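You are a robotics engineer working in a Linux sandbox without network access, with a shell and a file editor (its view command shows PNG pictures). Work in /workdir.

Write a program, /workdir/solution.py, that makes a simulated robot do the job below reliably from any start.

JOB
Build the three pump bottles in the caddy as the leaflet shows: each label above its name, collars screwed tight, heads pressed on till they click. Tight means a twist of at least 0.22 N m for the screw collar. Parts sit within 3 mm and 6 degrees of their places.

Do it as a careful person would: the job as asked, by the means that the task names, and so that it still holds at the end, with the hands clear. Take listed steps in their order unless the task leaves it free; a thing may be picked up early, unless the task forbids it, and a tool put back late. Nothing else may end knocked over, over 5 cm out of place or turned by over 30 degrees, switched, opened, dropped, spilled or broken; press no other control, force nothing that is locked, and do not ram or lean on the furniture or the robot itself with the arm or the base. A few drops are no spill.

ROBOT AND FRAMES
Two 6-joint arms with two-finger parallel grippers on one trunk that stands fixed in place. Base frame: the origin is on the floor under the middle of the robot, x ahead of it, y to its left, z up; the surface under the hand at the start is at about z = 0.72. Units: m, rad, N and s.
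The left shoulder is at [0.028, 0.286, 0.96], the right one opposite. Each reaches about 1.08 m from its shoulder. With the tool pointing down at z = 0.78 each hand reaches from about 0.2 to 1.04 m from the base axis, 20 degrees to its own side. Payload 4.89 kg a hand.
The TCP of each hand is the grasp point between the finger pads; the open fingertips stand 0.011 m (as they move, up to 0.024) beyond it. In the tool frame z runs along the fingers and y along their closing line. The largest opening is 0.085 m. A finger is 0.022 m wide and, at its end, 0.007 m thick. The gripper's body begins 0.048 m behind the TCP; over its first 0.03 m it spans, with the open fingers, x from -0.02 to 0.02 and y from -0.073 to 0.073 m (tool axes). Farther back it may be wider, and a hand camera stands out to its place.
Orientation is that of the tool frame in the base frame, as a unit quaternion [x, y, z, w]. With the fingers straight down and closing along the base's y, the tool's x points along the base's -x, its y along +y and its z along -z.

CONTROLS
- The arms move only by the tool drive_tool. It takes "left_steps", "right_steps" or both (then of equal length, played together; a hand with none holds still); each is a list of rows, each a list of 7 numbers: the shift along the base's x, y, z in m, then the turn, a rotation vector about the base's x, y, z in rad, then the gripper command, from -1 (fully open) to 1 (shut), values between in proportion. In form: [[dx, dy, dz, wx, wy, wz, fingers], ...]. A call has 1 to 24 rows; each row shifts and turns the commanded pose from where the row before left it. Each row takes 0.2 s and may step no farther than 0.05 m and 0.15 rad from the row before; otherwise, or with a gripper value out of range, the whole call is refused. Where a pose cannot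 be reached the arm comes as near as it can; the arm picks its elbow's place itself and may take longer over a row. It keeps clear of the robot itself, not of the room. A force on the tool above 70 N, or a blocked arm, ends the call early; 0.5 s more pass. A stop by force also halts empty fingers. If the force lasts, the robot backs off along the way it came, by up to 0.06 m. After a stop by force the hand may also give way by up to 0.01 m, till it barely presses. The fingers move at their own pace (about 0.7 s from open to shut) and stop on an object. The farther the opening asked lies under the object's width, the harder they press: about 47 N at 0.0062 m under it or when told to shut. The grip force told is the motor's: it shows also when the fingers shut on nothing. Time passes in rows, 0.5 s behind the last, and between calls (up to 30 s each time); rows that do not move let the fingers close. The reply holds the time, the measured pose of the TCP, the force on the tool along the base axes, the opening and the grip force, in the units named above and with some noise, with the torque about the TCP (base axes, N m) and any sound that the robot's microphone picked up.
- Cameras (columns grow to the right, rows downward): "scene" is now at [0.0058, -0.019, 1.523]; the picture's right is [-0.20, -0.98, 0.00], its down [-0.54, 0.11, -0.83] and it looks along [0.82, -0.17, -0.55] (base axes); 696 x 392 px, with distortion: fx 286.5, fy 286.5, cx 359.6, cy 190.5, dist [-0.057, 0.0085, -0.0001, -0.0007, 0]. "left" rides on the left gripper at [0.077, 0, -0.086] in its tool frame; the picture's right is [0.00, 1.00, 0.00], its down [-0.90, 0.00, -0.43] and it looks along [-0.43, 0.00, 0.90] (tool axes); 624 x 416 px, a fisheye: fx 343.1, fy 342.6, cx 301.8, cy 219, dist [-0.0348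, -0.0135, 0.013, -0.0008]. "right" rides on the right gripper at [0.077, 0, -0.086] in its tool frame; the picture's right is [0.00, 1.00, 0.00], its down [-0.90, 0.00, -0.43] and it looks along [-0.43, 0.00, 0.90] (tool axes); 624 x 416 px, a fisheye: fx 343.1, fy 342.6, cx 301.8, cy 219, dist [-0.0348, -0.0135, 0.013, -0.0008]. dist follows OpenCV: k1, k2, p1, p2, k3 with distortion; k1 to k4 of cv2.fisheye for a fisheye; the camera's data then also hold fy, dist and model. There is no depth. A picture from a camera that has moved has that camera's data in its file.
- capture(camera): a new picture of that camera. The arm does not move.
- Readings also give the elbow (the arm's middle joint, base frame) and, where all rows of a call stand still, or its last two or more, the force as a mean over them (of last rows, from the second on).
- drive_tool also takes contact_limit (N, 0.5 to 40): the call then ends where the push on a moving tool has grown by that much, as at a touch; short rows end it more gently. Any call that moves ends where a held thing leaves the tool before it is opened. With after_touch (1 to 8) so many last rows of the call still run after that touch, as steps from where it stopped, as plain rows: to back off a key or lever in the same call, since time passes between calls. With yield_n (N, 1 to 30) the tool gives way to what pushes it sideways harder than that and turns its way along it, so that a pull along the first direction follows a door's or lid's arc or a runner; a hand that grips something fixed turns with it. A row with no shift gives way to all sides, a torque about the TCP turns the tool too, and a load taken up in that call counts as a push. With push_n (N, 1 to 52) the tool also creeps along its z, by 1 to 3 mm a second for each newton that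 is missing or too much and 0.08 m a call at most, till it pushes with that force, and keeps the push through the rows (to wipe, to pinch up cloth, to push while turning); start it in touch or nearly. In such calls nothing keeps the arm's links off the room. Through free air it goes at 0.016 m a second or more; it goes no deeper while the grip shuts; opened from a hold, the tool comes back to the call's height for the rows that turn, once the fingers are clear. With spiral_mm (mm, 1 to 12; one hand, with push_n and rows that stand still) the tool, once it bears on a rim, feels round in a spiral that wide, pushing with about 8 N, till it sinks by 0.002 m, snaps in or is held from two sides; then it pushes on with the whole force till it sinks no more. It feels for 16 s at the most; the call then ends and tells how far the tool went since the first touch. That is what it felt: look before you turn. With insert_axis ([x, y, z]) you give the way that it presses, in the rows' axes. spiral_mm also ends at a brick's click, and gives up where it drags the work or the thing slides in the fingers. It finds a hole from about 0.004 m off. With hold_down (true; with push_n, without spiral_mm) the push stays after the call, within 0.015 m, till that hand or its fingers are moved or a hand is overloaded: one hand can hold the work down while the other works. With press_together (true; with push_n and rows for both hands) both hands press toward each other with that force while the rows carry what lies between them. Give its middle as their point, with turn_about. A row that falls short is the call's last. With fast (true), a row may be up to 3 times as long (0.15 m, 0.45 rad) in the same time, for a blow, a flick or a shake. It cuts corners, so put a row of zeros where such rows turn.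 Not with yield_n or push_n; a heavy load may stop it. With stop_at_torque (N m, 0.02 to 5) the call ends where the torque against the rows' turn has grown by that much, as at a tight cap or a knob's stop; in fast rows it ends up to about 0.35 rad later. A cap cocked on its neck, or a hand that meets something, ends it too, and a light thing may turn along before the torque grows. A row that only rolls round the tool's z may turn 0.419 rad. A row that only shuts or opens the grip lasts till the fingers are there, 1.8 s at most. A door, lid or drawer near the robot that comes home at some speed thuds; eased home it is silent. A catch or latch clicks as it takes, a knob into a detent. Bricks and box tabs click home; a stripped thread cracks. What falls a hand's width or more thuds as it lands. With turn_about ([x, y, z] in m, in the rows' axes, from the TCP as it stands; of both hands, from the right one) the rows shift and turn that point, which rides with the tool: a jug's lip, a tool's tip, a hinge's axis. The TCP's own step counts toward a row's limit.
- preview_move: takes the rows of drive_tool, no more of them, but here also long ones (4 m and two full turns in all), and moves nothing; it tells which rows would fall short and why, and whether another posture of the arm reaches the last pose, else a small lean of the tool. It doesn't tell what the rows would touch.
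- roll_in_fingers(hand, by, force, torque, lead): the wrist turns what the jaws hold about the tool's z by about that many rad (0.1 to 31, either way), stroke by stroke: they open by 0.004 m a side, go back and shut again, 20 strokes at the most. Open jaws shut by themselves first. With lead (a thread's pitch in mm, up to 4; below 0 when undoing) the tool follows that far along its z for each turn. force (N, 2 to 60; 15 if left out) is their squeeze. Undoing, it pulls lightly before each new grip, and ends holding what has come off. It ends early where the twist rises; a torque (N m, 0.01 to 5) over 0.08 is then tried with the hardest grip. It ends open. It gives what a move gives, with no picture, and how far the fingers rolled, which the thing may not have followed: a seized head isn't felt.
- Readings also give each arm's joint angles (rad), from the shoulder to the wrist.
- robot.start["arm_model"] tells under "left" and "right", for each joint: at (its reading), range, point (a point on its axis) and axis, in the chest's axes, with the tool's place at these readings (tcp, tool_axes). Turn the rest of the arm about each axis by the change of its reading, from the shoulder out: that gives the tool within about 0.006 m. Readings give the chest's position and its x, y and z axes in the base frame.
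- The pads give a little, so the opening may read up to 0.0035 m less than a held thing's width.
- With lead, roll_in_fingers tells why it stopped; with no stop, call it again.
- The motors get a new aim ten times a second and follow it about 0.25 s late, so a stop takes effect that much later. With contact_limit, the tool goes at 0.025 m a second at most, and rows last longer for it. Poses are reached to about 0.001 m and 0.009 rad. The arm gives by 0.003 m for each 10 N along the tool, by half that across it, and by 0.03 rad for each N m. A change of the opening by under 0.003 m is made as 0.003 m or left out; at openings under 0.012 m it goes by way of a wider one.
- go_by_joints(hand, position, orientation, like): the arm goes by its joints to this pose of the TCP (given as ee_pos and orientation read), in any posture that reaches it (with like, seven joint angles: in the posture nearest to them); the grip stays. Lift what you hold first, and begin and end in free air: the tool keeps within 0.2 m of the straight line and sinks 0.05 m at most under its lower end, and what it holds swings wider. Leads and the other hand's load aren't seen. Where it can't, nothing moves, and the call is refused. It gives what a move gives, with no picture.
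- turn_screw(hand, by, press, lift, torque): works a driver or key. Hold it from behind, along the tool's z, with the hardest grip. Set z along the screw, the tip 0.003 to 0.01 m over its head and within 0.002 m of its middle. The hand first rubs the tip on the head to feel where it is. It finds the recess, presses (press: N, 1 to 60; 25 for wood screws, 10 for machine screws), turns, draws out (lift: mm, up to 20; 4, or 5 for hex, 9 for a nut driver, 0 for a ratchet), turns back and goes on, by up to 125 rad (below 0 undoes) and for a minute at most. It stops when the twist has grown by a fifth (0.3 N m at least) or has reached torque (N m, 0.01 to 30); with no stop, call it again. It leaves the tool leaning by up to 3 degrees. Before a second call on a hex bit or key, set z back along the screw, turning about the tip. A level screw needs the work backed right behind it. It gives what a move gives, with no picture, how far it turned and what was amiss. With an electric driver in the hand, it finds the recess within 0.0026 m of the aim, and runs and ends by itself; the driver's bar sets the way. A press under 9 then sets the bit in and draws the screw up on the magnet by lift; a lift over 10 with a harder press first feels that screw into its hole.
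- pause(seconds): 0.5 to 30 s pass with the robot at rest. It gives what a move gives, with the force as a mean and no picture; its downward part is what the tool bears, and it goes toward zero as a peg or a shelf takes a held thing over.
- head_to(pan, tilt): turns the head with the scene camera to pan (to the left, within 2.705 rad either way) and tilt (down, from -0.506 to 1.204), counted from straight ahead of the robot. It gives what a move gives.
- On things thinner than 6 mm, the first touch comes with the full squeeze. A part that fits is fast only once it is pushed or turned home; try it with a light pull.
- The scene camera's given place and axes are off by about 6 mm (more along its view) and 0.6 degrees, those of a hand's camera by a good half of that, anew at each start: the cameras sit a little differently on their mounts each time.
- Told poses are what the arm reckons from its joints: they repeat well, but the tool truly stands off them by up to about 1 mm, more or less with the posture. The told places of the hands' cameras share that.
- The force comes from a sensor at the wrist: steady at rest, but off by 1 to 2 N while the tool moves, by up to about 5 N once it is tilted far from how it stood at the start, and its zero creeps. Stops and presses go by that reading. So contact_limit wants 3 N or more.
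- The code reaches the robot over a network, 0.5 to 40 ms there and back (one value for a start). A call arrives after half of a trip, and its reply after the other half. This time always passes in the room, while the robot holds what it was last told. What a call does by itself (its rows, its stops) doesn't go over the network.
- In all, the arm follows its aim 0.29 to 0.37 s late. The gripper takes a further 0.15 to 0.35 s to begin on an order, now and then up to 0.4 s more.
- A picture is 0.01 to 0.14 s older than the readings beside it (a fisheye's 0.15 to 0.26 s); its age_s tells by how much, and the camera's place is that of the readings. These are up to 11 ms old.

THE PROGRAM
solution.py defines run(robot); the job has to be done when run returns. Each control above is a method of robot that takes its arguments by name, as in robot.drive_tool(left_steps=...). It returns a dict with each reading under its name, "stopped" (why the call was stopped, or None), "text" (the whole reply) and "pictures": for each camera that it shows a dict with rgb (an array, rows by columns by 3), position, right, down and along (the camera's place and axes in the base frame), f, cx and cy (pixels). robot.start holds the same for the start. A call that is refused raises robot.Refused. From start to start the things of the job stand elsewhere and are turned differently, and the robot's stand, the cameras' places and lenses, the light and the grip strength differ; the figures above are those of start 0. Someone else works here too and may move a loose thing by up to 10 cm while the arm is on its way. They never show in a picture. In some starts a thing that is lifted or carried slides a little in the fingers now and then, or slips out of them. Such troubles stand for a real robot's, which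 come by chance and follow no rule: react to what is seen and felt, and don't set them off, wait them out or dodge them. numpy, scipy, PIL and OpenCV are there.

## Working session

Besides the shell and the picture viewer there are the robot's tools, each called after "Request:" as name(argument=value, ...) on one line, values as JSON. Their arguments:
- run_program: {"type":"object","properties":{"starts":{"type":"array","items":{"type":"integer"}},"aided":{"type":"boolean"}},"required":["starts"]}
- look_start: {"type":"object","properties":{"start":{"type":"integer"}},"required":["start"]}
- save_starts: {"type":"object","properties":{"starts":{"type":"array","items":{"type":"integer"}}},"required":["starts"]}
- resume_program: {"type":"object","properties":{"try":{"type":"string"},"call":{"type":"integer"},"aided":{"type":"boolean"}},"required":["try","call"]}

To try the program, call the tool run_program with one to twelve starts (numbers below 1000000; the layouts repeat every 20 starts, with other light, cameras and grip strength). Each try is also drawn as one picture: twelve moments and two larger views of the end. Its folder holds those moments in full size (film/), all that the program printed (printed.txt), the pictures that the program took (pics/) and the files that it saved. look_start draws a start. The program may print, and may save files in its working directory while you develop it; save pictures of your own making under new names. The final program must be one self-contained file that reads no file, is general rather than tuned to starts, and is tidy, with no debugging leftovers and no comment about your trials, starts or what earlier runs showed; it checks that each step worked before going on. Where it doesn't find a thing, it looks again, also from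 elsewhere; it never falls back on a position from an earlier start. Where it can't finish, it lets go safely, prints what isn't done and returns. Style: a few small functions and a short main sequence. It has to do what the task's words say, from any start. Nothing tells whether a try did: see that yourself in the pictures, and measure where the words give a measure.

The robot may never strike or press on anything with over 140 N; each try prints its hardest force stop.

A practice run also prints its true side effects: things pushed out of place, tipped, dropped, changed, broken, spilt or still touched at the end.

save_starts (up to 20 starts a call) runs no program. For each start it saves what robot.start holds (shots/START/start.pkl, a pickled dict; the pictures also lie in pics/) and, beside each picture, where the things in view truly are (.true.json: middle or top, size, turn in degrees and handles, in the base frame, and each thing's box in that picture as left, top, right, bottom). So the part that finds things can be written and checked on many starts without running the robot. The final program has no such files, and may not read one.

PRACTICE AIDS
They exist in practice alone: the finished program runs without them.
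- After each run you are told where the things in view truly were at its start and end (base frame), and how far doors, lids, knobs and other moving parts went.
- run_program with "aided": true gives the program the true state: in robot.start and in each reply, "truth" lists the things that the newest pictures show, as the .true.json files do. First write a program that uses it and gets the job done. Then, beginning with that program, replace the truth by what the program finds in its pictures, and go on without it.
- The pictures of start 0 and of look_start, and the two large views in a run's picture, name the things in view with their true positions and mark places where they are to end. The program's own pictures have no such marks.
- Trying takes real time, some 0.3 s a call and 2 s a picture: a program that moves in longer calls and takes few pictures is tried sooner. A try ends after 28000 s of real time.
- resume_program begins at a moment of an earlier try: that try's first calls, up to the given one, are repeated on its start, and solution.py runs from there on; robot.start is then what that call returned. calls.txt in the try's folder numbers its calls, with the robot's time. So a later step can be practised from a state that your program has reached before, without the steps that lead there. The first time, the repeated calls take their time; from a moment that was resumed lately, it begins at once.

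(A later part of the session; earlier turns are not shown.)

```bash
cd /workdir; cat dev/see.py
```

```text
"""Build the three pump bottles in their caddy: bottles, pumps, collars, heads.

Things are found by fitting the outlines of their known shapes to the pictures of the hand cameras.
Poses are 4 x 4 matrices in the base frame. A hand's pose is unturned when its fingers point down.
"""
from copy import copy
from dataclasses import dataclass, replace
from itertools import permutations, product

import cv2
import numpy as np
from numpy.linalg import inv, norm
from scipy.optimize import least_squares
from scipy.spatial.transform import Rotation

MM = 0.001
TABLE = 0.72


class Trouble(Exception):
    """A step did not go as it should."""


# ---------------------------------------------------------------- poses

def pose(shift=(0, 0, 0), turn=(0, 0, 0)):
    T = np.eye(4)
    T[:3, :3], T[:3, 3] = Rotation.from_rotvec(turn).as_matrix(), shift
    return T


def up(height):
    return pose((0, 0, height))


def spin(angle):
    return pose(turn=(0, 0, angle))


def lean(angle):
    return pose(turn=(0, -angle, 0))


def turn_of(T):
    return Rotation.from_matrix(T[:3, :3]).as_rotvec()


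def yaw_of(T):
    return np.arctan2(T[1, 0] - T[0, 1], T[0, 0] + T[1, 1])


def tilt_of(T):
    return np.arccos(np.clip(T[2, 2], -1, 1))


def apply(T, points):
    return points @ T[:3, :3].T + T[:3, 3]


def unit(v):
    return v / (norm(v, axis=-1, keepdims=True) + 1e-12)


def grid(*axes):
    """All combinations of the values (mm), as points (m)."""
    return np.stack(np.meshgrid(*axes, indexing='ij'), -1).reshape(-1, 3) * MM


def span(reach, step):
    return np.arange(-(reach // step), reach // step + 1) * step


# ---------------------------------------------------------------- shapes

class Block:
    """A prism with round corners, given in mm. One without height is only a drawn line."""

    def __init__(self, half_x, half_y, corner, foot, top, fillet=0, at=(0, 0, 0), leaning=0):
        self.core = np.array([half_x - corner, half_y - corner]) * MM
        self.corner, self.foot, self.top, self.fillet = np.array([corner, foot, top, fillet]) * MM
        self.frame = pose(np.array(at) * MM) @ lean(leaning)
        angles = np.linspace(0, 2 * np.pi, 721) + 1e-3
        rim = self.farthest(np.c_[np.cos(angles), np.sin(angles)])
        run = np.r_[0, np.cumsum(norm(np.diff(rim, axis=0), axis=1))]
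        stops = np.linspace(0, run[-1], int(min(run[-1] / (2 * MM), 60 + run[-1] / (12 * MM))), endpoint=False)
        self.rim = np.c_[np.interp(stops, run, rim[:, 0]), np.interp(stops, run, rim[:, 1])]

    def farthest(self, normals):
        return np.sign(normals) * self.core + self.corner * normals

    def shell(self):
        heights = np.linspace(self.foot, self.top, 2 + min(int((self.top - self.foot) / (7 * MM)), 10))
        layers = [(1, z) for z in heights] + [(scale, self.foot) for scale in (0.2, 0.6)]
        return apply(self.frame, np.array([[*(scale * xy), z] for scale, z in layers for xy in self.rim[::2]]))

    def distance(self, points):
        def past(a, b):
            return np.hypot(np.maximum(a, 0), np.maximum(b, 0)) + np.minimum(np.maximum(a, b), 0)

        x, y, z = np.moveaxis((points - self.frame[:3, 3]) @ self.frame[:3, :3], -1, 0)
        side = past(np.abs(x) - self.core[0], np.abs(y) - self.core[1]) - self.corner
        end = np.abs(z - (self.foot + self.top) / 2) - (self.top - self.foot) / 2
        return past(side + self.fillet, end + self.fillet) - self.fillet

    def edges(self, eye):
        """Points and directions along the two rims and the two side contours, as seen from the eye."""
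        eye, axis = apply(inv(self.frame), eye), np.array([0, 0, 1])
        out = np.pad(unit(np.sign(self.rim) * np.maximum(np.abs(self.rim) - self.core + 1e-5, 0)), ((0, 0), (0, 1)))
        along = np.cross(axis, out)
        points, directions = [], []
        for z, end in {self.foot: -axis, self.top: axis}.items():
            rim = np.c_[self.rim, np.full(len(out), z)]
            grazing = unit(np.cross(along, eye - rim))
            grazing *= np.sign((grazing * (out + end)).sum(1))[:, None]
            keep = ((grazing @ end > 0) & ((grazing * out).sum(1) > 0)) | (self.fillet == 0)
            points.append((rim + self.fillet * (grazing - out - end))[keep])
            directions.append(along[keep])
        heights = np.arange(self.foot + self.fillet + MM, self.top - self.fillet, max(2 * MM, (self.top - self.foot) / 16))
        for side in (-1, 1):
            xy = np.zeros(2)
            for _ in range(3):
                xy = self.farthest(unit(eye[:2] - xy)[::-1] * [-side, side])
            points.append(np.c_[np.tile(xy, (len(heights), 1)), heights])
            directions.append(np.tile(axis, (len(heights), 1)))
        return apply(self.frame, np.vstack(points)), np.vstack(directions) @ self.frame[:3, :3].T


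def rod(radius, foot, top, **more):
    return Block(radius, radius, radius, foot, top, **more)


def ring(radius, z, count):
    angles = np.pi / 4 + np.arange(count) * 2 * np.pi / count
    return np.c_[radius * np.cos(angles), radius * np.sin(angles), np.full(count, z)] * MM


@dataclass(eq=False)
class Kind:
    """A kind of thing. Its frame stands under its foot; labels and spouts face along -x."""
    name: str
    blocks: list
    colour: str = ''
    spots: np.ndarray = None    # points that show its colour
    round: bool = False         # whether it may stand at any turn about its axis
    width: float = 0.0          # between the fingers
    ledge: float = 0.0          # the fingertips stay above this height on it
    entry: float = 0.0          # height of its foot over the table where it begins to enter its place
    landing: float = 0.0        # ... where it comes to rest there
    seat: float = 0.0           # ... when it is home


@dataclass(eq=False)
class Thing:
    kind: Kind
    pose: np.ndarray
    quality: float = 0.0        # how well it fits the picture, up to 1

    @property
    def middle(self):
        return apply(self.pose, self.kind.spots.mean(0))

    def shell(self):
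        return apply(self.pose, np.vstack([block.shell() for block in self.kind.blocks]))

    def distance(self, points):
        local = apply(inv(self.pose), points)
        return np.min([block.distance(local) for block in self.kind.blocks if block.top > block.foot], axis=0)


def joined(things):
    """Several things as one, in the frame of the first."""
    blocks = []
    for thing in things:
        for block in map(copy, thing.kind.blocks):
            block.frame = inv(things[0].pose) @ thing.pose @ block.frame
            blocks.append(block)
    return Thing(replace(things[0].kind, blocks=blocks), things[0].pose)


def gripper(opening):
    half, tip = opening / 2 / MM, 13 * (opening / 0.085) ** 2 - 24
    blocks = [Block(20, 42, 0, 48, 78), rod(45, 78, 240)]
    for side in (-1, 1):
        blocks += [Block(11, 4, 0, tip, tip + 38, at=(0, side * (half + 4), 0)),
                   Block(8, 6, 0, tip + 14, tip + 55, at=(0, side * (half + 8), 0)),
                   Block(20, 19, 0, tip + 47, 60, at=(0, side * (0.55 * half + 30), 0))]
    return Kind('hand', blocks)


FRONT = np.pi / 2
POCKETS = (74, 0, -74)
CAMERA = Block(28, 25, 0, 68, 115, at=(-72, 0, 0))
CADDY = Kind('caddy', [Block(42, 116, 0, 0, 45)] + [Block(26.2, 26.2, 0, 45, 45, at=(0, y, 0)) for y in POCKETS],
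             'pale', grid([-34, 34], span(108, 36), [45]))
RACK = Kind('pump board', [Block(80, 100, 0, 0, 9, at=(-45, 0, 0)), Block(25, 97, 0, 110, 117)]
            + [Block(25, 3.8, 0, 9, 110, at=(0, y, 0)) for y in (-93.2, 93.2)]
            + [rod(8.7, 117, 117, at=(0, y, 0)) for y in (-62, 0, 62)],
            'wood', grid([-19, 19], span(90, 30), [117]))
BOTTLE = Kind('bottle', [Block(25, 25, 6, 0, 97.3, fillet=5), rod(13.1, 97, 113, fillet=1), rod(12.2, 113, 113), rod(8.8, 113, 113),
                         Block(20.3, 19.3, 0, 25, 25, at=(0, 0, 64), leaning=FRONT)],
              '', ring(24, 95, 4), width=0.05, ledge=0.061, entry=0.045, landing=0.012, seat=0.012)
BOTTLES = [replace(BOTTLE, name=colour + ' bottle', colour=colour) for colour in ('teal', 'purple', 'orange')]
PUMP = Kind('pump', [rod(2.6, 0, 63), rod(8.2, 73, 102), rod(13, 102, 104.2), rod(7, 104, 120.7), rod(5.4, 120, 132.5), rod(4, 132, 140)],
            'pale', np.vstack([ring(9, 104, 8), ring(3, 120, 4), ring(0, 135, 1)]),
            round=True, width=0.014, ledge=0.105, entry=0.125, landing=0.023, seat=0.023)
COLLAR = Kind('collar', [rod(17, 0, 18), rod(7.5, 18, 18)],
              'pale', ring(12.5, 18, 8), round=True, width=0.0345, ledge=0.0005, entry=0.163, landing=0.1205, seat=0.113)
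HEAD = Kind('head', [rod(12, 0, 16.7), rod(10.6, 16, 18.7), rod(3.5, 10, 29.7, fillet=0.01, at=(0, 0, 14.8), leaning=FRONT),
                     rod(3.4, 0, 6, at=(-29.7, 0, 14.8), leaning=2.22)],
            'black', np.vstack([ring(8, 15, 4), grid([-17, -23, -29], [0], [15])]),
            width=0.024, ledge=0.001, entry=0.163, landing=0.162, seat=0.1548)
COLOURS = {  # ranges of hue, saturation and value
    'teal': ((145, 200), (0.33, 1), (0.12, 1)), 'purple': ((250, 325), (0.22, 1), (0.12, 1)),
    'orange': ((10, 40), (0.6, 1), (0.2, 1)), 'wood': ((18, 46), (0.28, 0.62), (0.3, 1)),
    'pale': ((0, 360), (0, 0.33), (0.25, 1)), 'black': ((0, 360), (0, 0.5), (0, 0.42))}


# ---------------------------------------------------------------- seeing

class View:
    """A picture from a hand's fisheye camera. Pixels and directions in it are complex numbers."""

    def __init__(self, picture, hand, mount):
        self.lens, self.hand, self.mount = picture, hand, mount
        self.told = pose(picture['position'], turn_of(np.c_[picture['right'], picture['down'], picture['along']]))
        self.rgb = cv2.GaussianBlur(picture['rgb'].astype(np.float32), (0, 0), 0.7)
        self.hsv = cv2.cvtColor(self.rgb / 255, cv2.COLOR_RGB2HSV)
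        slope = (cv2.Sobel(self.rgb, -1, 1, 0) + 1j * cv2.Sobel(self.rgb, -1, 0, 1)) / 8
        self.grain = (slope ** 2).sum(2) / ((np.abs(slope) ** 2).sum(2) + (1.5 + 0.03 * self.rgb.mean(2)) ** 2)

    @property
    def eye(self):
        return (self.told @ self.mount)[:3, 3]

    def project(self, points):
        x, y, z = np.moveaxis(apply(inv(self.told @ self.mount), points), -1, 0)
        r = np.hypot(x, y) + 1e-12
        angle = np.minimum(np.arctan2(r, z), 1.4)
        scale = angle * np.polyval([*self.lens['dist'][::-1], 1], angle ** 2) / r
        return self.lens['cx'] + self.lens['f'] * scale * x + 1j * (self.lens['cy'] + self.lens['fy'] * scale * y)

    def read(self, image, points):
        """The image's values where the points show; zero outside the picture."""
        pixels, (rows, columns) = self.project(points), image.shape
        inside = (pixels.real > 4) & (pixels.real < columns - 4) & (pixels.imag > 4) & (pixels.imag < rows - 4)
        pixels = np.round(pixels * inside)
        return image[pixels.imag.astype(int), pixels.real.astype(int)] * inside

    def painted(self, colour):
        low, high = np.transpose(COLOURS[colour])
        green = self.rgb[..., 1] - self.rgb[..., ::2].max(2) > 0.04 * self.rgb[..., 1] + 1
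        return ((low <= self.hsv) & (self.hsv <= high)).all(2) & (~green | (colour == 'teal'))

    def visible(self, points, things):
        shown = self.read(np.ones(self.grain.shape, bool), points)
        rays = points[:, None] + (self.eye - points)[:, None] * np.linspace(0.06, 0.95, 48)[:, None] ** 2
        for thing in (self.hand, *things):
            shown[shown] = thing.distance(rays[shown]).min(1) > -0.2 * MM
        return shown

    def outline(self, thing, others):
        """The thing's visible edge points (in its own frame) and their normals in the picture."""
        eye = apply(inv(thing.pose), self.eye)
        points, directions = map(np.vstack, zip(*(block.edges(eye) for block in thing.kind.blocks)))
        shown = self.visible(apply(thing.pose, points), [thing, *others])
        points, directions = points[shown], directions[shown]
        along = self.project(apply(thing.pose, points + 0.1 * MM * directions)) - self.project(apply(thing.pose, points))
        return points, 1j * along / (np.abs(along) + 1e-9)

    def nearest_edges(self, pixels, normals, reach):
        """The strongest edge across each outline point, and its weight."""
        steps = span(reach + 0.5, 0.25)
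        line = pixels[:, None] + normals[:, None] * steps
        profile = np.mean([cv2.remap(self.rgb, np.float32(p.real), np.float32(p.imag), cv2.INTER_CUBIC)
                           for p in (line + side * normals[:, None] for side in (-1j, 0, 1j))], axis=0)
        slope = norm(profile[:, 4:] - profile[:, :-4], axis=2)
        peaks = (slope[:, 1:-1] >= slope[:, 2:]) & (slope[:, 1:-1] > slope[:, :-2])
        best = np.argmax(peaks * slope[:, 1:-1] / (1 + (steps[3:-3] / reach) ** 2), axis=1)
        a, b, c = (slope[np.arange(len(best)), best + k] for k in range(3))
        offset = steps[3 + best] + 0.25 * np.clip((a - c) / np.minimum(2 * (a - 2 * b + c), -1e-6), -1, 1)
        return pixels + normals * offset, peaks.any(1) * b ** 2 / (b ** 2 + (2 + 0.03 * profile.mean((1, 2))) ** 2)


def best_shift(view, thing, shifts, others=()):
    """The thing, moved by that one of the shifts which lays its outline best along the picture's edges."""
    points, normals = view.outline(thing, others)
    grain = view.read(view.grain, apply(thing.pose, points) + shifts[:, None])
    scores = (grain * normals.conj() ** 2).real.sum(1) / (len(normals) + 5)
    return Thing(thing.kind, pose(shifts[scores.argmax()]) @ thing.pose, scores.max())


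def refine(view, thing, others, doubt, expected=None):
    """Fit the thing's outline to the nearby edges. The doubt (mm, rad) is that about its expected pose."""
    doubt, pivot = np.array(doubt) * ([MM] * 3 + [1] * 3), up(thing.kind.spots[:, 2].mean())
    base = (expected or thing).pose @ pivot
    start = inv(base) @ thing.pose @ pivot
    x = np.r_[start[:3, 3], turn_of(start)] / doubt

    def placed(x):
        return base @ pose(x[:3] * doubt[:3], x[3:] * doubt[3:]) @ inv(pivot)

    def misses(x):
        return ((view.project(apply(placed(x), points)) - edges) * normals.conj()).real

    for reach in (4, 3, 2, 1.5):
        points, normals = view.outline(Thing(thing.kind, placed(x)), others)
        if len(points) < 12:
            return Thing(thing.kind, thing.pose)
        edges, weights = view.nearest_edges(view.project(apply(placed(x), points)), normals, reach)
        slopes = np.transpose([(misses(x + step) - misses(x)) / 0.01 for step in 0.01 * np.eye(6)])
        for _ in range(4):
            weighted = slopes.T * weights / (1 + (3 * misses(x) / reach) ** 2) * 60 / len(points)
            x = x - np.linalg.solve(weighted @ slopes + np.eye(6), weighted @ misses(x) + x)
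    return Thing(thing.kind, placed(x), np.mean(weights / (1 + (misses(x) / 0.7) ** 2)))


def track(view, thing, others, shifts, doubt, turns=(np.eye(4),)):
    """Fit a thing that may have moved by one of the shifts, and about its own foot by one of the turns."""
    guesses = [best_shift(view, Thing(thing.kind, thing.pose @ turn), shifts, others) for turn in turns]
    guesses.sort(key=lambda guess: -guess.quality)
    return max((refine(view, guess, others, doubt, thing) for guess in guesses[:3]), key=lambda fit: fit.quality)


def distinct(things, apart):
    """The things from best to worst, without those that stand too near a better one."""
    kept = []
    for thing in sorted(things, key=lambda thing: -thing.quality):
        if all(norm((thing.middle - other.middle)[:2]) > apart for other in kept):
            kept.append(thing)
    return kept


def search(view, kind, rests, others):
    """All fair fits of a kind in the view, trying each of its resting poses wherever its colour shows."""
    painted = view.painted(kind.colour)
    painted[int(view.project(apply(view.hand.pose, np.array([-0.011, 0, -0.011]))).imag):] = False    # the fingers' rows
    places = grid(span(220, 2.5), span(320, 2.5), [0]) + (view.eye + [0.08, 0, 0]) * [1, 1, 0]
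    guesses = []
    for rest in rests:
        spots = apply(rest, kind.spots)
        likely = places[view.read(painted, places[:, None] + spots[[0, -1]]).any(1)]
        likely = likely[view.read(painted, likely[:, None] + spots).mean(1) > 0.7]
        tiles = np.round(likely / max(0.04, np.ptp(spots) / 2))
        for tile in np.unique(tiles, axis=0):
            near = likely[(tiles == tile).all(1)]
            guesses.append(best_shift(view, Thing(kind, pose(near.mean(0)) @ rest), near - near.mean(0)))
    fits = [refine(view, guess, others, (4, 4, 4, 0.03, 0.03, 0.1)) for guess in distinct(guesses, 8 * MM)[:12]]
    for fit in fits:
        spots = apply(fit.pose, kind.spots)
        fit.quality *= min(1, 0.2 + np.mean(view.read(painted, spots) & view.visible(spots, others)))
    return distinct([fit for fit in fits if fit.quality > FAIR], 20 * MM)


FAIR = 0.45


def calibrate(views, caddy):
    """A camera's true seat on its hand, from views of the caddy from several sides, the last one aslant."""
    corners = grid([-42, 42], [-116, 0, 116], [45])
    doubt = np.array([5 * MM] * 3 + [0.01] * 3 + [20 * MM, 20 * MM, 1 * MM, 0.1])

    def placed(x):
        return caddy.pose @ pose(x[6:9], (0, 0, x[9]))

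    def misses(x):
        for view in views:
            view.mount = pose(x[:3], x[3:6])
        miss = np.array([view.project(apply(placed(x), corners)) for view in used]) - seen
        return np.r_[miss.real.ravel(), miss.imag.ravel(), 0.3 * x / doubt]

    x = np.zeros(10)
    for used, reach in ((views[:-1], 24), (views, 0)):
        shifts = grid(span(reach, 1.5), span(reach, 1.5), [0])
        fits = [track(view, Thing(CADDY, placed(x)), [], shifts, (9, 9, 9, 0.1, 0.1, 0.1)) for view in used]
        seen = np.array([view.project(apply(fit.pose, corners)) for view, fit in zip(used, fits)])
        x = least_squares(misses, x, x_scale=doubt).x
    if np.abs(misses(x)).max() > 1.5 or min(fit.quality for fit in fits) < 0.6:
        raise Trouble('the views of the caddy do not agree')
    return views[0].mount, Thing(CADDY, placed(x))


def bottle_order(view, caddy):
    """The bottles in the order of the colour strips over the names on the caddy's front."""
    def likeness(kind, y):
        strip = apply(caddy.pose, grid([-42], y + span(20, 2), [35]))
        hue, saturation = (view.read(view.hsv[..., channel], strip) for channel in (0, 1))
        return np.mean(saturation * np.cos(np.radians(hue - np.mean(COLOURS[kind.colour][0]))))

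    order = max(permutations(BOTTLES), key=lambda order: sum(map(likeness, order, POCKETS)))
    if min(map(likeness, order, POCKETS)) < 0.15:
        raise Trouble("the caddy's name strips cannot be read")
    return order
```

```bash
cd /workdir; cat dev/aided.py; cat dev/aidlib.py; cat dev/exp.sh
```

```text
import numpy as np, cv2, pickle
from scipy.spatial.transform import Rotation as Rot
DOWN = np.array([[-1., 0, 0], [0, 1, 0], [0, 0, -1]])
def Rz(a): return Rot.from_rotvec([0, 0, a]).as_matrix()
def Ry(a): return Rot.from_rotvec([0, a, 0]).as_matrix()
def yaw_of(R): return np.arctan2(-R[0, 1], R[1, 1])
def G(w): return float(np.clip(1 - 2 * w / 0.085, -1, 1))
LOG = []; T = {}
class Lost(Exception): pass
class Hand:
    def __init__(s, robot, name): s.r, s.h, s.o, s.g = robot, name, robot.start, -1.
    p = property(lambda s: np.array(s.o[s.h + '_ee_pos']))
    R = property(lambda s: Rot.from_quat(s.o[s.h + '_orientation']).as_matrix())
    w = property(lambda s: s.o[s.h + '_opening'])
    def extra(s): return [l[:150] for l in s.o['text'].split('\n') if not l.startswith(('time', 'left_', 'right_', 'chest', 'head pan', 'left joints', 'right joints'))]
    def show(s, tag):
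        o, h = s.o, s.h
        print(f"{tag} t={o['time']} p={o[h+'_ee_pos']} yaw={yaw_of(s.R):.3f} F={o[h+'_ft_force']} Mz={o[h+'_moment'][2]} w={s.w}", [e[:60] for e in s.extra()])
    def drive(s, rows, **kw):
        s.o = s.r.drive_tool(**{s.h + '_steps': [[*map(float, r), s.g] for r in rows]}, **kw)
        e = [x for x in s.extra() if 'as much as was asked' not in x]
        if e: print('  !!', s.o['time'], s.p, s.w, e)
    def shift(s, d, w=(0, 0, 0), step=0.04, **kw):
        d, w = np.array(d, float), np.array(w, float)
        n = max(1, int(np.ceil(max(np.linalg.norm(d) / step, np.linalg.norm(w) / 0.14))))
        rows = [[*(d / n), *(w / n)]] * n
        while rows:
            s.drive(rows[:24], **kw); rows = rows[24:]
            if s.o['stopped']:
                if 'contact_limit' not in kw: raise Lost(s.o['stopped'])
                break
    def go(s, p, R, fine=False, w=None):
        if w is not None: s.g = G(w)
        if abs(yaw_of(R) - yaw_of(s.R)) > 2.5: s.go((s.p + p) / 2, Rz((yaw_of(R) + yaw_of(s.R)) / 2) @ DOWN)
        for i in range(2):
            s.shift(p - s.p, Rot.from_matrix(R @ s.R.T).as_rotvec())
            e = np.linalg.norm(s.p - p)
            if e < (0.0007 if fine else 0.003): break
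        if e > 0.006: raise Lost('short')
    def grip(s, w): s.g = G(w); s.drive([[0] * 6])
    def snap(s, tag, cam=None):
        cam = cam or s.h
        if cam != 'scene': s.o = s.r.pause(seconds=0.5)
        o = s.r.capture(camera=cam); p = dict(o['pictures'][cam])
        p['png'] = cv2.imencode('.png', p.pop('rgb'))[1]
        LOG.append(dict(tag=tag, hand=s.h, pic=p, last={k: v for k, v in s.o.items() if k not in ('pictures', 'truth')}, truth=o.get('truth')))
        return [t for t in o['truth'] if 'size' in t]
    def view(s, tgt, dist, yaw, tilt):
        R = Rz(yaw) @ Ry(-tilt) @ DOWN
        s.go(np.array(tgt) - R @ np.array([-0.43, 0, 0.903]) * dist - R @ np.array([0.077, 0, -0.086]), R)
    def up(s, z): s.shift([0, 0, z - s.p[2]])
    def park(s): s.up(max(s.p[2], 0.97)); s.go(np.array([0.5, 0.42 if s.h == 'left' else -0.45, 1.02]), DOWN, w=0.085)

def near(ts, name, p):
    c = [t for t in ts if t['name'] == name]
    if not c: raise Lost('not seen ' + name)
    t = min(c, key=lambda t: np.linalg.norm(np.array(t['centre'])[:2] - p[:2]))
    yaw = np.radians(t['yaw'] + 90); q = np.array(t['centre'])
    if name == 'pump head': q = q + Rz(yaw) @ [0.012, 0, 0]
    return q, yaw, t
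SPEC = {'refill bottle': (0.086, 0.064, 0.95), 'dip tube pump': (0.131, 0.036, 1.025), 'screw collar': (0.025, 0.048, 0.95), 'pump head': (0.026, 0.038, 0.95)}
def slack(hand, p, R):
    side = 1 if hand == 'left' else -1
    W = np.array(p) - 0.242 * R[:, 2] - [0.06, 0.42 * side, 0.96]
    a = np.arctan2(W[1], W[0]) + side * np.arcsin(0.134 / np.hypot(W[0], W[1]))
    n = np.array([-np.sin(a), np.cos(a), 0]); u = np.cross(R[:, 2], n); u /= np.linalg.norm(u)
    return 0.817 - np.linalg.norm(W - (W @ n) * n - 0.1 * u)
def pick(h, name, p, tag, cad, k):
    gz, w, carry = SPEC[name]
    for h.tilt in (0, 0.25, 0.45, 0.65):
        if slack(h.h, [cad[0] + 0.045, cad[1] + 0.074 * k, carry], Ry(-h.tilt) @ DOWN) > 0.02: break
    print(tag, 'tilt', h.tilt); h.dz = 0.008 * h.tilt * (name != 'refill bottle'); gz += h.dz
    for attempt in range(3):
        h.up(max(h.p[2], 0.96))
        h.go(np.array([p[0] + 0.03, p[1], max(0.94, p[2] + 0.14)]), DOWN, w=0.085)
        q, yaw, t = near(h.snap(tag + 'look'), name, p)
        if np.linalg.norm(q - p) > 0.003: print('  !! MOVED before look', name, p, q, t['yaw'], t['tilt']); h.snap('moved', 'scene')
        p = q
        if name in ('screw collar', 'dip tube pump'): yaw = 0
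        if name == 'screw collar' and abs(p[1] - cad[1]) < 0.175: yaw = -1.57
        z = t['foot_top_z'][0] + gz; R = Rz(yaw) @ Ry(-h.tilt) @ DOWN
        h.go(np.array([p[0], p[1], max(0.93, z + 0.06)]), R, w=w); h.go(np.array([p[0], p[1], z + 0.06]), R, fine=True)
        q, _, t = near(h.snap(tag + 'hover'), name, p)
        if np.linalg.norm(q - p) > 0.003: print('  !! MOVED before hover', name, p, q, t['yaw'], t['tilt']); p = q; h.snap('moved', 'scene'); continue
        h.shift([0, 0, z - h.p[2]], step=0.005, contact_limit=6)
        if h.o['stopped']: h.show('  !! touched')
        q, _, t = near(h.snap(tag + 'at'), name, p)
        if np.linalg.norm(q - p) > 0.003: print('  !! MOVED before grip', name, p, q, t['yaw'], t['tilt']); p = q; h.snap('moved', 'scene'); continue
        h.grip(0); h.show(tag + ' grip'); q, _, t = near(h.snap(tag + 'grip'), name, p)
        h.ref = h.R.T @ (q - h.p); h.dyaw = yaw_of(h.R) - np.radians(t['yaw'] + 90)
        h.shift([0, 0, carry - h.p[2]], step=0.025)
        return
    raise Lost('no pick')
def inhand(h, name, tag):
    ts = h.snap(tag); q, yaw, t = near(ts, name, h.p + h.R @ h.ref) if name != 'dip tube pump' else near([x for x in ts if x['centre'][2] > 0.83 or x['name'] != name], name, h.p)
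    d = h.R.T @ (q - h.p) - h.ref
    if np.linalg.norm(d) > 0.002 or t['tilt'] > 1: print('  !! SLID', tag, (d * 1000).round(1), t['yaw'], t['tilt'], h.w)
    return ts
def pocket(ts, k, cad):
    q, yaw, t = near(ts, 'shower caddy', cad)
    if np.linalg.norm(q - cad) > 0.003: print('  !! CADDY MOVED', cad, q, t['yaw'])
    cad[:] = q
    return q + Rz(yaw) @ [0, 0.074 * k, 0], yaw
def do(h, other, name, p, k, cad):
    tag = name.split()[-1] + str(k) + '_'
    pick(h, name, p, tag, cad, k)
    inhand(h, name, tag + 'lift')
    z = h.p[2]
    h.go(np.array([cad[0] + 0.045, cad[1] + 0.074 * k, z]), Ry(-h.tilt) @ DOWN)
    ts = inhand(h, name, tag + 'target'); s, yaw = pocket(ts, k, cad); R = Rz(yaw) @ Ry(-h.tilt) @ DOWN
    if name in ('screw collar', 'pump head'): s = near([t for t in ts], 'dip tube pump', s)[0]
    zz = {'refill bottle': 0.862, 'dip tube pump': 0.99, 'screw collar': 0.918, 'pump head': 0.919}[name] + h.dz
    h.go(np.array([s[0], s[1], z]), R); h.go(np.array([s[0], s[1], zz]), R, fine=True)
    inhand(h, name, tag + 'over')
    end = {'refill bottle': 0.818, 'dip tube pump': 0.874, 'screw collar': 0.866, 'pump head': 0.908}[name] + h.dz
    for i in range(3):
        h.shift([0, 0, end - 0.012 - h.p[2]], step=0.004, contact_limit=6); h.show(tag + ' down')
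        if h.p[2] < end + 0.002: break
    if name == 'pump head':
        h.drive([[0] * 6] * 12, push_n=20, insert_axis=[0, 0, -1]) if h.tilt == 0 else h.shift([0, 0, -0.011], step=0.001); h.show('push')
    h.grip(SPEC[name][1]); h.snap(tag + 'open'); h.shift([0, 0, 0.04]); h.go(np.array([s[0], s[1], 0.94]), R)
    g = h
    if name in ('screw collar', 'pump head') and slack(h.h, [s[0] + 0.03, s[1], 0.96], DOWN) < 0.015:
        h.park(); g = other; g.o = h.o
    R = Rz(yaw) @ DOWN
    if name == 'screw collar':
        g.go(np.array([s[0] + 0.03, s[1], 0.96]), R, w=0.085); s = near(g.snap(tag + 'loose'), name, s)[0]; print('   loose', s)
        g.go(np.array([s[0], s[1], 0.92]), R, w=0.048, fine=True); g.shift([0, 0, 0.866 - g.p[2]], step=0.005, contact_limit=6)
        g.o = g.r.roll_in_fingers(hand=g.h, by=22, force=15, torque=0.3, lead=3); g.show('roll'); g.g = G(g.w); g.snap(tag + 'rolled'); g.shift([0, 0, 0.06])
    if name == 'pump head':
        g.go(np.array([s[0] + 0.03, s[1], 0.96]), R, w=0.085); s = near(g.snap(tag + 'part'), name, s)[0]; print('   part', s)
        g.go(np.array([s[0], s[1], 0.935]), R, w=0, fine=True); g.grip(0); g.shift([0, 0, -0.025], step=0.003, contact_limit=5); g.show('touch')
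        g.drive([[0] * 6] * 15, push_n=48); g.show('press'); g.shift([0, 0, 0.04])
    if slack(g.h, [s[0] + 0.03, s[1], 0.96], DOWN) < 0.01: R = Rz(yaw) @ Ry(-h.tilt) @ DOWN
    g.go(np.array([s[0] + 0.03, s[1], 0.96]), R, w=0.085)
    print('   ->', list(near(g.snap(tag + 'done'), name, s)[2].values()))
    if g is not h: g.park(); h.o = g.o

def run(robot):
    L, Rt = Hand(robot, 'left'), Hand(robot, 'right')
    try:
        for q in ([0.1, 0, 0], [0.6, 0, 0]):
            o = robot.preview_move(left_steps=[q + [0, 0, 0, -1]]); print({k: v for k, v in o.items() if k not in ('truth', 'pictures')})
        Rt.park(); L.go(np.array([0.62, 0.08, 1.08]), DOWN)
        ts = L.snap('survey'); cad = near(ts, 'shower caddy', np.zeros(3))[0]
        home = {}
        for h, names in ((Rt, ('dip tube pump', 'pump head')), (L, ('refill bottle', 'screw collar'))):
            (L if h is Rt else Rt).park()
            h.go(np.array([cad[0], cad[1] + (0.24 if h is L else -0.24), 1.05]), DOWN); ts = h.snap('side')
            for n in names: home[n] = sorted([near([t], n, cad)[0] for t in ts if t['name'] == n], key=lambda q: abs(q[1] - cad[1]))
            sd = 1 if h is L else -1; top = [cad[0], cad[1] + 0.03 * sd, 0.765]
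            for yaw in (1.5 * sd, -1.5 * sd, 0): h.view(top, 0.29, yaw, 0); h.snap('cal')
            h.view(top, 0.22, 0, 0.55); h.snap('cal'); h.view(top, 0.29, 0, 0)
        for h, name, ks in ((L, 'refill bottle', (1, -1, 0)), (Rt, 'dip tube pump', (1, 0, -1)), (L, 'screw collar', (-1, 0, 1)), (Rt, 'pump head', (1, 0, -1))):
            for p, k in zip(home[name], ks):
                try: do(h, L if h is Rt else Rt, name, p, k, cad)
                except Lost as e:
                    h.show('  !! LOST ' + str(e)[:200]); h.snap('lost')
                    if h.w > 0.008 and h.g == 1: return
                    h.up(1.02); h.grip(0.085)
                    print('  !! ', [t for t in h.snap('lost2') if t['name'] == name]); print('  !! ', [t for t in h.snap('lost3', 'scene') if t['name'] == name])
                    return
            h.park()
    finally:
        pickle.dump(LOG, open('log.pkl', 'wb'))
import numpy as np, cv2, pickle
from scipy.spatial.transform import Rotation as Rot
DOWN = np.array([[-1., 0, 0], [0, 1, 0], [0, 0, -1]])
def Rz(a): return Rot.from_rotvec([0, 0, a]).as_matrix()
def Ry(a): return Rot.from_rotvec([0, a, 0]).as_matrix()
def yaw_of(R): return np.arctan2(-R[0, 1], R[1, 1])
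def G(w): return float(np.clip(1 - 2 * w / 0.085, -1, 1))
LOG = []; T = {}
class Lost(Exception): pass
class Hand:
    def __init__(s, robot, name): s.r, s.h, s.o, s.g = robot, name, robot.start, -1.
    p = property(lambda s: np.array(s.o[s.h + '_ee_pos']))
    R = property(lambda s: Rot.from_quat(s.o[s.h + '_orientation']).as_matrix())
    w = property(lambda s: s.o[s.h + '_opening'])
    def extra(s): return [l[:150] for l in s.o['text'].split('\n') if not l.startswith(('time', 'left_', 'right_', 'chest', 'head pan', 'left joints', 'right joints'))]
    def show(s, tag):
        o, h = s.o, s.h
        print(f"{tag} t={o['time']} p={o[h+'_ee_pos']} yaw={yaw_of(s.R):.3f} F={o[h+'_ft_force']} Mz={o[h+'_moment'][2]} w={s.w}", [e[:60] for e in s.extra()])
    def drive(s, rows, **kw):
        s.o = s.r.drive_tool(**{s.h + '_steps': [[*map(float, r), s.g] for r in rows]}, **kw)
        e = [x for x in s.extra() if 'as much as was asked' not in x]
        if e: print('  !!', s.o['time'], s.p, s.w, e, file=open('ev.txt', 'a'))
    def shift(s, d, w=(0, 0, 0), step=0.04, **kw):
        d, w = np.array(d, float), np.array(w, float)
        n = max(1, int(np.ceil(max(np.linalg.norm(d) / step, np.linalg.norm(w) / 0.14))))
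        rows = [[*(d / n), *(w / n)]] * n
        while rows:
            s.drive(rows[:24], **kw); rows = rows[24:]
            if s.o['stopped']:
                if 'contact_limit' not in kw: raise Lost(s.o['stopped'])
                break
    def go(s, p, R, fine=False, w=None):
        if w is not None: s.g = G(w)
        if abs(yaw_of(R) - yaw_of(s.R)) > 2.5: s.go((s.p + p) / 2, Rz((yaw_of(R) + yaw_of(s.R)) / 2) @ DOWN)
        for i in range(2):
            s.shift(p - s.p, Rot.from_matrix(R @ s.R.T).as_rotvec())
            e = np.linalg.norm(s.p - p)
            if e < (0.0007 if fine else 0.003): break
        if e > 0.006: raise Lost('short')
    def grip(s, w): s.g = G(w); s.drive([[0] * 6])
    def snap(s, tag, cam=None):
        cam = cam or s.h
        if cam != 'scene': s.o = s.r.pause(seconds=0.5)
        o = s.r.capture(camera=cam); p = dict(o['pictures'][cam])
        p['png'] = cv2.imencode('.png', p.pop('rgb'))[1]
        LOG.append(dict(tag=tag, hand=s.h, pic=p, last={k: v for k, v in s.o.items() if k not in ('pictures', 'truth')}, truth=o.get('truth')))
        return [t for t in o['truth'] if 'size' in t]
    def view(s, tgt, dist, yaw, tilt):
        R = Rz(yaw) @ Ry(-tilt) @ DOWN
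        s.go(np.array(tgt) - R @ np.array([-0.43, 0, 0.903]) * dist - R @ np.array([0.077, 0, -0.086]), R)
    def up(s, z): s.shift([0, 0, z - s.p[2]])
    def park(s): s.up(max(s.p[2], 0.97)); s.go(np.array([0.5, 0.42 if s.h == 'left' else -0.45, 1.02]), DOWN, w=0.085)

def near(ts, name, p):
    c = [t for t in ts if t['name'] == name]
    if not c: raise Lost('not seen ' + name)
    t = min(c, key=lambda t: np.linalg.norm(np.array(t['centre'])[:2] - p[:2]))
    yaw = np.radians(t['yaw'] + 90); q = np.array(t['centre'])
    if name == 'pump head': q = q + Rz(yaw) @ [0.012, 0, 0]
    return q, yaw, t
SPEC = {'refill bottle': (0.086, 0.064, 0.95), 'dip tube pump': (0.131, 0.036, 1.025), 'screw collar': (0.025, 0.048, 0.95), 'pump head': (0.026, 0.038, 0.95)}
def slack(hand, p, R):
    side = 1 if hand == 'left' else -1
    W = np.array(p) - 0.242 * R[:, 2] - [0.06, 0.42 * side, 0.96]
    a = np.arctan2(W[1], W[0]) + side * np.arcsin(0.134 / np.hypot(W[0], W[1]))
    n = np.array([-np.sin(a), np.cos(a), 0]); u = np.cross(R[:, 2], n); u /= np.linalg.norm(u)
    return 0.817 - np.linalg.norm(W - (W @ n) * n - 0.1 * u)
def pick(h, name, p, tag, cad, k):
    gz, w, carry = SPEC[name]
    for h.tilt in (0, 0.25, 0.45, 0.65):
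        if slack(h.h, [cad[0] + 0.045, cad[1] + 0.074 * k, carry], Ry(-h.tilt) @ DOWN) > 0.02: break
    print(tag, 'tilt', h.tilt); h.dz = 0.008 * h.tilt * (name != 'refill bottle'); gz += h.dz
    for attempt in range(3):
        h.up(max(h.p[2], 0.96))
        h.go(np.array([p[0] + 0.03, p[1], max(0.94, p[2] + 0.14)]), DOWN, w=0.085)
        q, yaw, t = near(h.snap(tag + 'look'), name, p)
        if np.linalg.norm(q - p) > 0.003: print('  !! MOVED before look', name, p, q, t['yaw'], t['tilt']); h.snap('moved', 'scene')
        p = q
        if name in ('screw collar', 'dip tube pump'): yaw = 0
        if name == 'screw collar' and abs(p[1] - cad[1]) < 0.175: yaw = -1.57
        z = t['foot_top_z'][0] + gz; R = Rz(yaw) @ Ry(-h.tilt) @ DOWN
        h.go(np.array([p[0], p[1], max(0.93, z + 0.06)]), R, w=w); h.go(np.array([p[0], p[1], z + 0.06]), R, fine=True)
        q, _, t = near(h.snap(tag + 'hover'), name, p)
        if np.linalg.norm(q - p) > 0.003: print('  !! MOVED before hover', name, p, q, t['yaw'], t['tilt']); p = q; h.snap('moved', 'scene'); continue
        h.shift([0, 0, z - h.p[2]], step=0.005, contact_limit=6)
        if h.o['stopped']: h.show('  !! touched')
        q, _, t = near(h.snap(tag + 'at'), name, p)
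        if np.linalg.norm(q - p) > 0.003: print('  !! MOVED before grip', name, p, q, t['yaw'], t['tilt']); p = q; h.snap('moved', 'scene'); continue
        h.grip(0); h.show(tag + ' grip'); q, _, t = near(h.snap(tag + 'grip'), name, p)
        h.ref = h.R.T @ (q - h.p); h.dyaw = yaw_of(h.R) - np.radians(t['yaw'] + 90)
        h.shift([0, 0, carry - h.p[2]], step=0.025)
        return
    raise Lost('no pick')
def inhand(h, name, tag):
    ts = h.snap(tag); q, yaw, t = near(ts, name, h.p + h.R @ h.ref) if name != 'dip tube pump' else near([x for x in ts if x['centre'][2] > 0.83 or x['name'] != name], name, h.p)
    d = h.R.T @ (q - h.p) - h.ref
    if np.linalg.norm(d) > 0.002 or t['tilt'] > 1: print('  !! SLID', tag, (d * 1000).round(1), t['yaw'], t['tilt'], h.w)
    return ts
def pocket(ts, k, cad):
    q, yaw, t = near(ts, 'shower caddy', cad)
    if np.linalg.norm(q - cad) > 0.003: print('  !! CADDY MOVED', cad, q, t['yaw'])
    cad[:] = q
    return q + Rz(yaw) @ [0, 0.074 * k, 0], yaw
def do(h, other, name, p, k, cad):
    tag = name.split()[-1] + str(k) + '_'
    pick(h, name, p, tag, cad, k)
    inhand(h, name, tag + 'lift')
    z = h.p[2]
    h.go(np.array([cad[0] + 0.045, cad[1] + 0.074 * k, z]), Ry(-h.tilt) @ DOWN)
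    ts = inhand(h, name, tag + 'target'); s, yaw = pocket(ts, k, cad); R = Rz(yaw) @ Ry(-h.tilt) @ DOWN
    if name in ('screw collar', 'pump head'): s = near([t for t in ts], 'dip tube pump', s)[0]
    zz = {'refill bottle': 0.862, 'dip tube pump': 0.99, 'screw collar': 0.918, 'pump head': 0.919}[name] + h.dz
    h.go(np.array([s[0], s[1], z]), R); h.go(np.array([s[0], s[1], zz]), R, fine=True)
    inhand(h, name, tag + 'over')
    end = {'refill bottle': 0.818, 'dip tube pump': 0.874, 'screw collar': 0.866, 'pump head': 0.908}[name] + h.dz
    for i in range(3):
        h.shift([0, 0, end - 0.012 - h.p[2]], step=0.004, contact_limit=6); h.show(tag + ' down')
        if h.p[2] < end + 0.002: break
    if name == 'pump head':
        h.drive([[0] * 6] * 12, push_n=20, insert_axis=[0, 0, -1]) if h.tilt == 0 else h.shift([0, 0, -0.011], step=0.001); h.show('push')
    h.grip(SPEC[name][1]); h.snap(tag + 'open'); h.shift([0, 0, 0.04]); h.go(np.array([s[0], s[1], 0.94]), R)
    g = h
    if name in ('screw collar', 'pump head') and slack(h.h, [s[0] + 0.03, s[1], 0.96], DOWN) < 0.015:
        h.park(); g = other; g.o = h.o
    R = Rz(yaw) @ DOWN
    if name == 'screw collar':
        g.go(np.array([s[0] + 0.03, s[1], 0.96]), R, w=0.085); s = near(g.snap(tag + 'loose'), name, s)[0]; print('   loose', s)
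        g.go(np.array([s[0], s[1], 0.92]), R, w=0.048, fine=True); g.shift([0, 0, 0.866 - g.p[2]], step=0.005, contact_limit=6)
        g.o = g.r.roll_in_fingers(hand=g.h, by=22, force=15, torque=0.3, lead=3); g.show('roll'); g.g = G(g.w); g.snap(tag + 'rolled'); g.shift([0, 0, 0.06])
    if name == 'pump head':
        g.go(np.array([s[0] + 0.03, s[1], 0.96]), R, w=0.085); s = near(g.snap(tag + 'part'), name, s)[0]; print('   part', s)
        g.go(np.array([s[0], s[1], 0.935]), R, w=0, fine=True); g.grip(0); g.shift([0, 0, -0.025], step=0.003, contact_limit=5); g.show('touch')
        g.drive([[0] * 6] * 15, push_n=48); g.show('press'); g.shift([0, 0, 0.04])
    if slack(g.h, [s[0] + 0.03, s[1], 0.96], DOWN) < 0.01: R = Rz(yaw) @ Ry(-h.tilt) @ DOWN
    g.go(np.array([s[0] + 0.03, s[1], 0.96]), R, w=0.085)
    print('   ->', list(near(g.snap(tag + 'done'), name, s)[2].values()))
    if g is not h: g.park(); h.o = g.o

#!/bin/bash
# usage: exp.sh < body ; builds solution.py from aidlib + body
cat /workdir/dev/aidlib.py - > /workdir/solution.py
```

```bash
cd /workdir; cat dev/lg.py; cat dev/tl.py; cat dev/t_hand.py; cat dev/t_search.py; ls runs; ls runs/017* | head -30
```

```text
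import pickle, cv2, numpy as np, glob, os, functools
@functools.lru_cache(20)
def log(run):
    L = pickle.load(open(f'/workdir/runs/{run}/log.pkl', 'rb'))
    return L
def pic(e):
    p = dict(e['pic']); p['rgb'] = cv2.imdecode(p['png'], 1); return p
def get(run, tag, n=0):
    return [e for e in log(run) if e['tag'] == tag][n]
RUNS = ['011_start0'] + [os.path.basename(d) for d in sorted(glob.glob('/workdir/runs/012_*'), key=lambda s: int(s.split('start')[1]))]
def mont(ims, out, cols=3, sc=1, names=None):
    ims = [cv2.resize(np.ascontiguousarray(i if i.ndim == 3 else np.dstack([i] * 3)), None, fx=sc, fy=sc, interpolation=cv2.INTER_CUBIC) for i in ims]
    H = max(i.shape[0] for i in ims); W = max(i.shape[1] for i in ims)
    M = np.zeros((H * ((len(ims) + cols - 1) // cols), W * cols, 3), np.uint8)
    for k, i in enumerate(ims):
        i = np.clip(i, 0, 255).astype(np.uint8).copy()
        if names: cv2.putText(i, str(names[k]), (3, 12), 0, 0.42, (255, 255, 0), 1)
        M[k // cols * H:k // cols * H + i.shape[0], k % cols * W:k % cols * W + i.shape[1]] = i
    cv2.imwrite(out, M[..., ::-1])
if __name__ == '__main__':
    import sys
    run, sc, cols = sys.argv[1], float(sys.argv[2]), int(sys.argv[3])
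    ims, names = [], []
    for t in sys.argv[4:]:
        r = run
        if '/' in t: r, t = t.split('/')
        t, n = (t.split(':') + ['0'])[:2]
        e = get(r, t, int(n)); im = pic(e)['rgb']
        ims.append(im[::-1, ::-1] if im.shape[1] == 624 else im); names.append(r[4:] + ' ' + t)
    mont(ims, '/workdir/pics/m.png', cols, sc, names)
from lg import *
from see import *
import re, time
np.set_printoptions(precision=2, suppress=True, linewidth=170)
DOWN = pose(turn=(0, np.pi, 0))
def tool(e):
    h = e['hand']; T = pose(e['last'][h + '_ee_pos']); T[:3, :3] = Rotation.from_quat(e['last'][h + '_orientation']).as_matrix(); return T @ DOWN
try: MOUNTS = pickle.load(open('/workdir/dev/mounts.pkl', 'rb'))
except Exception: MOUNTS = {}
def view(run, e, hand=True):
    if isinstance(e, str): e = get(run, e)
    return View(pic(e), Thing(gripper(e['last'][e['hand'] + '_opening']), tool(e)), MOUNTS.get((run, e['hand']), np.eye(4)))
NAMES = {'bottle':'refill bottle','pump':'dip tube pump','collar':'screw collar','head':'pump head','caddy':'shower caddy'}
HEIGHT = {'bottle': .113, 'pump': .14, 'collar': .018, 'head': .019, 'caddy': .045}
def truths(e, name):
    out = []
    for t in e['truth']:
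        if t.get('name') == NAMES[name] and 'size' in t:
            T = pose([*t['centre'][:2], (t['foot_top_z'][0] + t['foot_top_z'][1] + 2 * t['centre'][2]) / 4 - HEIGHT[name] / 2], [0, 0, np.radians(t['yaw'] + 90)])
            if name == 'head': T = T @ pose([0.012, 0, 0])
            out.append((T, t))
    return out
def kind(name): return {'bottle': BOTTLES[0], 'pump': PUMP, 'collar': COLLAR, 'head': HEAD, 'caddy': CADDY}[name]
def overlay(v, things, others=(), sc=3, size=None, centre=None):
    im = cv2.resize(v.lens['rgb'], None, fx=sc, fy=sc, interpolation=cv2.INTER_CUBIC); allp = []
    for t in things:
        P, n = v.outline(t, [o for o in others if o is not t]); px = (v.project(apply(t.pose, P)) + 0.5 + 0.5j) * sc; allp += list(px)
        for q in px: cv2.circle(im, (int(q.real), int(q.imag)), 1 if sc > 1 else 0, (255, 0, 0), -1)
    if size:
        c = centre * sc if centre is not None else np.mean(allp) if allp else 0j
        im = cv2.getRectSubPix(im, (size, size), (float(c.real), float(c.imag)))
    return im[::-1, ::-1]
from tl import *
import sys, collections
rng = np.random.default_rng(0)
D = collections.defaultdict(list)
SEAT = {'bottle': 0.012, 'pump': 0.023, 'collar': 0.113, 'head': 0.1545}
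def nearest(e, name, p, zmin=0): return min([t for t in truths(e, name) if t[1]['centre'][2] > zmin], key=lambda t: np.linalg.norm(t[0][:3, 3] - p))
for run in RUNS[int(sys.argv[1])::2]:
    for name, k in product(('bottle', 'pump', 'collar', 'head'), (1, 0, -1)):
        try: g = get(run, f'{name}{k}_grip', -1); get(run, f'{name}{k}_over')
        except IndexError: continue
        K = kind(name); T0, t0 = nearest(g, name, apply(tool(g), np.array([0, 0, 0.016])) - [0, 0, {'bottle': .07, 'pump': .115}.get(name, .01)])
        if t0['tilt'] > 3: continue
        grip = inv(tool(g)) @ T0
        for tag in ('target', 'over'):
            e = get(run, f'{name}{k}_{tag}'); v = view(run, e); H = tool(e)
            guess = H @ grip; guess[:3, 3] += H[:3, :3] @ (rng.normal(size=3) * [.8, .3, .5]) * MM
            T, t = nearest(e, name, guess[:3, 3])
            shifts = grid(np.arange(-2, 2.1, 1), np.arange(-2.1, 2.2, .7), np.arange(-2, 30 if name == 'bottle' else 4, 1)) * MM @ H[:3, :3].T
            turns = [spin(a) for a in np.arange(-.48, .5, .04)] if name == 'head' else [np.eye(4)]
            pivot = {'bottle': .07, 'pump': .115}.get(name, .01)
            r = track(v, Thing(K, guess), [], shifts, turns, (1, 1, 9 if name == 'bottle' else 1.5, 0.01, 0.02, 0.3))
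            err = (r.pose @ up(.1 * (name == 'pump')) - T @ up(.1 * (name == 'pump')))[:3, 3] * 1e3
            cad = Thing(CADDY, truths(e, 'caddy')[0][0]); cad.pose[2, 3] = TABLE; seat = cad.pose @ pose([0, k * .074, 0])
            placed = [Thing(kind(n), X) for n in SEAT for X, _ in truths(e, n) if abs(X[2, 3] - TABLE - SEAT[n]) < .002 and abs(X[1, 3] - cad.pose[1, 3]) < .1]
            if name == 'bottle':
                f = track(v, Thing(CADDY, pose(rng.normal(size=3) * [.002, .002, 0]) @ cad.pose), placed + [r], level_shifts(6), spread=(3, 3, .5, .002, .002, .03))
                terr = (f.pose @ pose([0, k * .074, 0]) - seat)[:3, 3] * 1e3; ty = yaw_of(f.pose) - yaw_of(cad.pose)
            else:
                b = min([x for x in placed if x.kind is BOTTLES['teal']], key=lambda x: np.linalg.norm(x.pose[:3, 3] - seat[:3, 3]))
                f = track(v, Thing(b.kind, seat @ up(.012)), [x for x in placed if x is not b] + [r, cad], level_shifts(3, 1), spread=(2, 2, .3, .002, .002, .05))
                terr = (f.pose - b.pose)[:3, 3] * 1e3; ty = yaw_of(f.pose) - yaw_of(b.pose)
            row = [*err, np.degrees(yaw_of(r.pose) - yaw_of(T)) * (name in ('bottle', 'head')), np.degrees(tilt_of(r.pose)), r.quality, *terr, np.degrees(ty), f.quality, *(err - terr)[:2]]
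            D[name, tag].append(row)
            if tag == 'over' and (np.abs(row[-2:]).max() > 1.7 or abs(err[2]) > 2 or abs(row[3]) > 2): print(run, name, k, tag, np.array(row))
pickle.dump(dict(D), open(f'h{sys.argv[1]}.pkl', 'wb'))
from tl import *
import sys
def area(v, reach=0.32):
    A = v.told; c = A[:3, 3] + A[:3, 2] * (TABLE - A[2, 3]) / A[2, 2]
    return level_shifts(reach * 1000, 2.5) + [c[0] - 0.05, c[1], 0]
yaws = lambda a, n: [spin(y) for y in np.linspace(-a, a, n)]
for run in RUNS[int(sys.argv[1])::2]:
    out = []
    for e, items in ((get(run, 'survey'), [('caddy', CADDY, TABLE, yaws(0.5, 21))]), (get(run, 'side'), [('rack', RACK, TABLE, yaws(0.5, 21)), ('pump', PUMP, .735, yaws(0, 1)), ('head', HEAD, .729, yaws(2.95, 20))]),
                     (get(run, 'side', 1), [('collar', COLLAR, .729, yaws(0, 1))] + [('bottle', b, .729, yaws(0.6, 7)) for b in BOTTLES.values()])):
        v = view(run, e)
        if e['tag'] == 'survey': v.mount = np.eye(4)
        for name, K, z, rests in items:
            t0 = time.time(); r = search(v, K, [up(z) @ x for x in rests], area(v), most=5 if name in ('pump', 'head', 'collar') else 2)
            tr = [T for T, _ in truths(e, name)] if name != 'rack' else [sorted(truths(e, 'pump'), key=lambda t: -t[0][1, 3])[1][0]]
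            err = [min(np.linalg.norm((t.pose - T)[:2, 3]) for T in tr) * 1e3 for t in r]
            out.append(f"{K.name[:4]} " + ' '.join(f"{t.quality*100:.0f}" + (f"/{d:.0f}" if d < 12 else "X") for t, d in zip(r, err)) + f" {time.time()-t0:.0f}s")
    print(run[9:].ljust(2), '|'.join(out), flush=True)
002_start1
003_start0
004_start6
005_start6
006_start6
007_start6
008_start6
009_start6
010_start6
011_start0
011_start3
012_start1
012_start10
012_start12
012_start15
012_start16
012_start19
012_start2
012_start3
012_start4
012_start5
012_start7
012_start8
013_start19
014_start19
015_start19
016_start19
017_start19
calls.txt
ev.txt
film
film.png
log.pkl
out.txt
pics
printed.txt
solution.py
```

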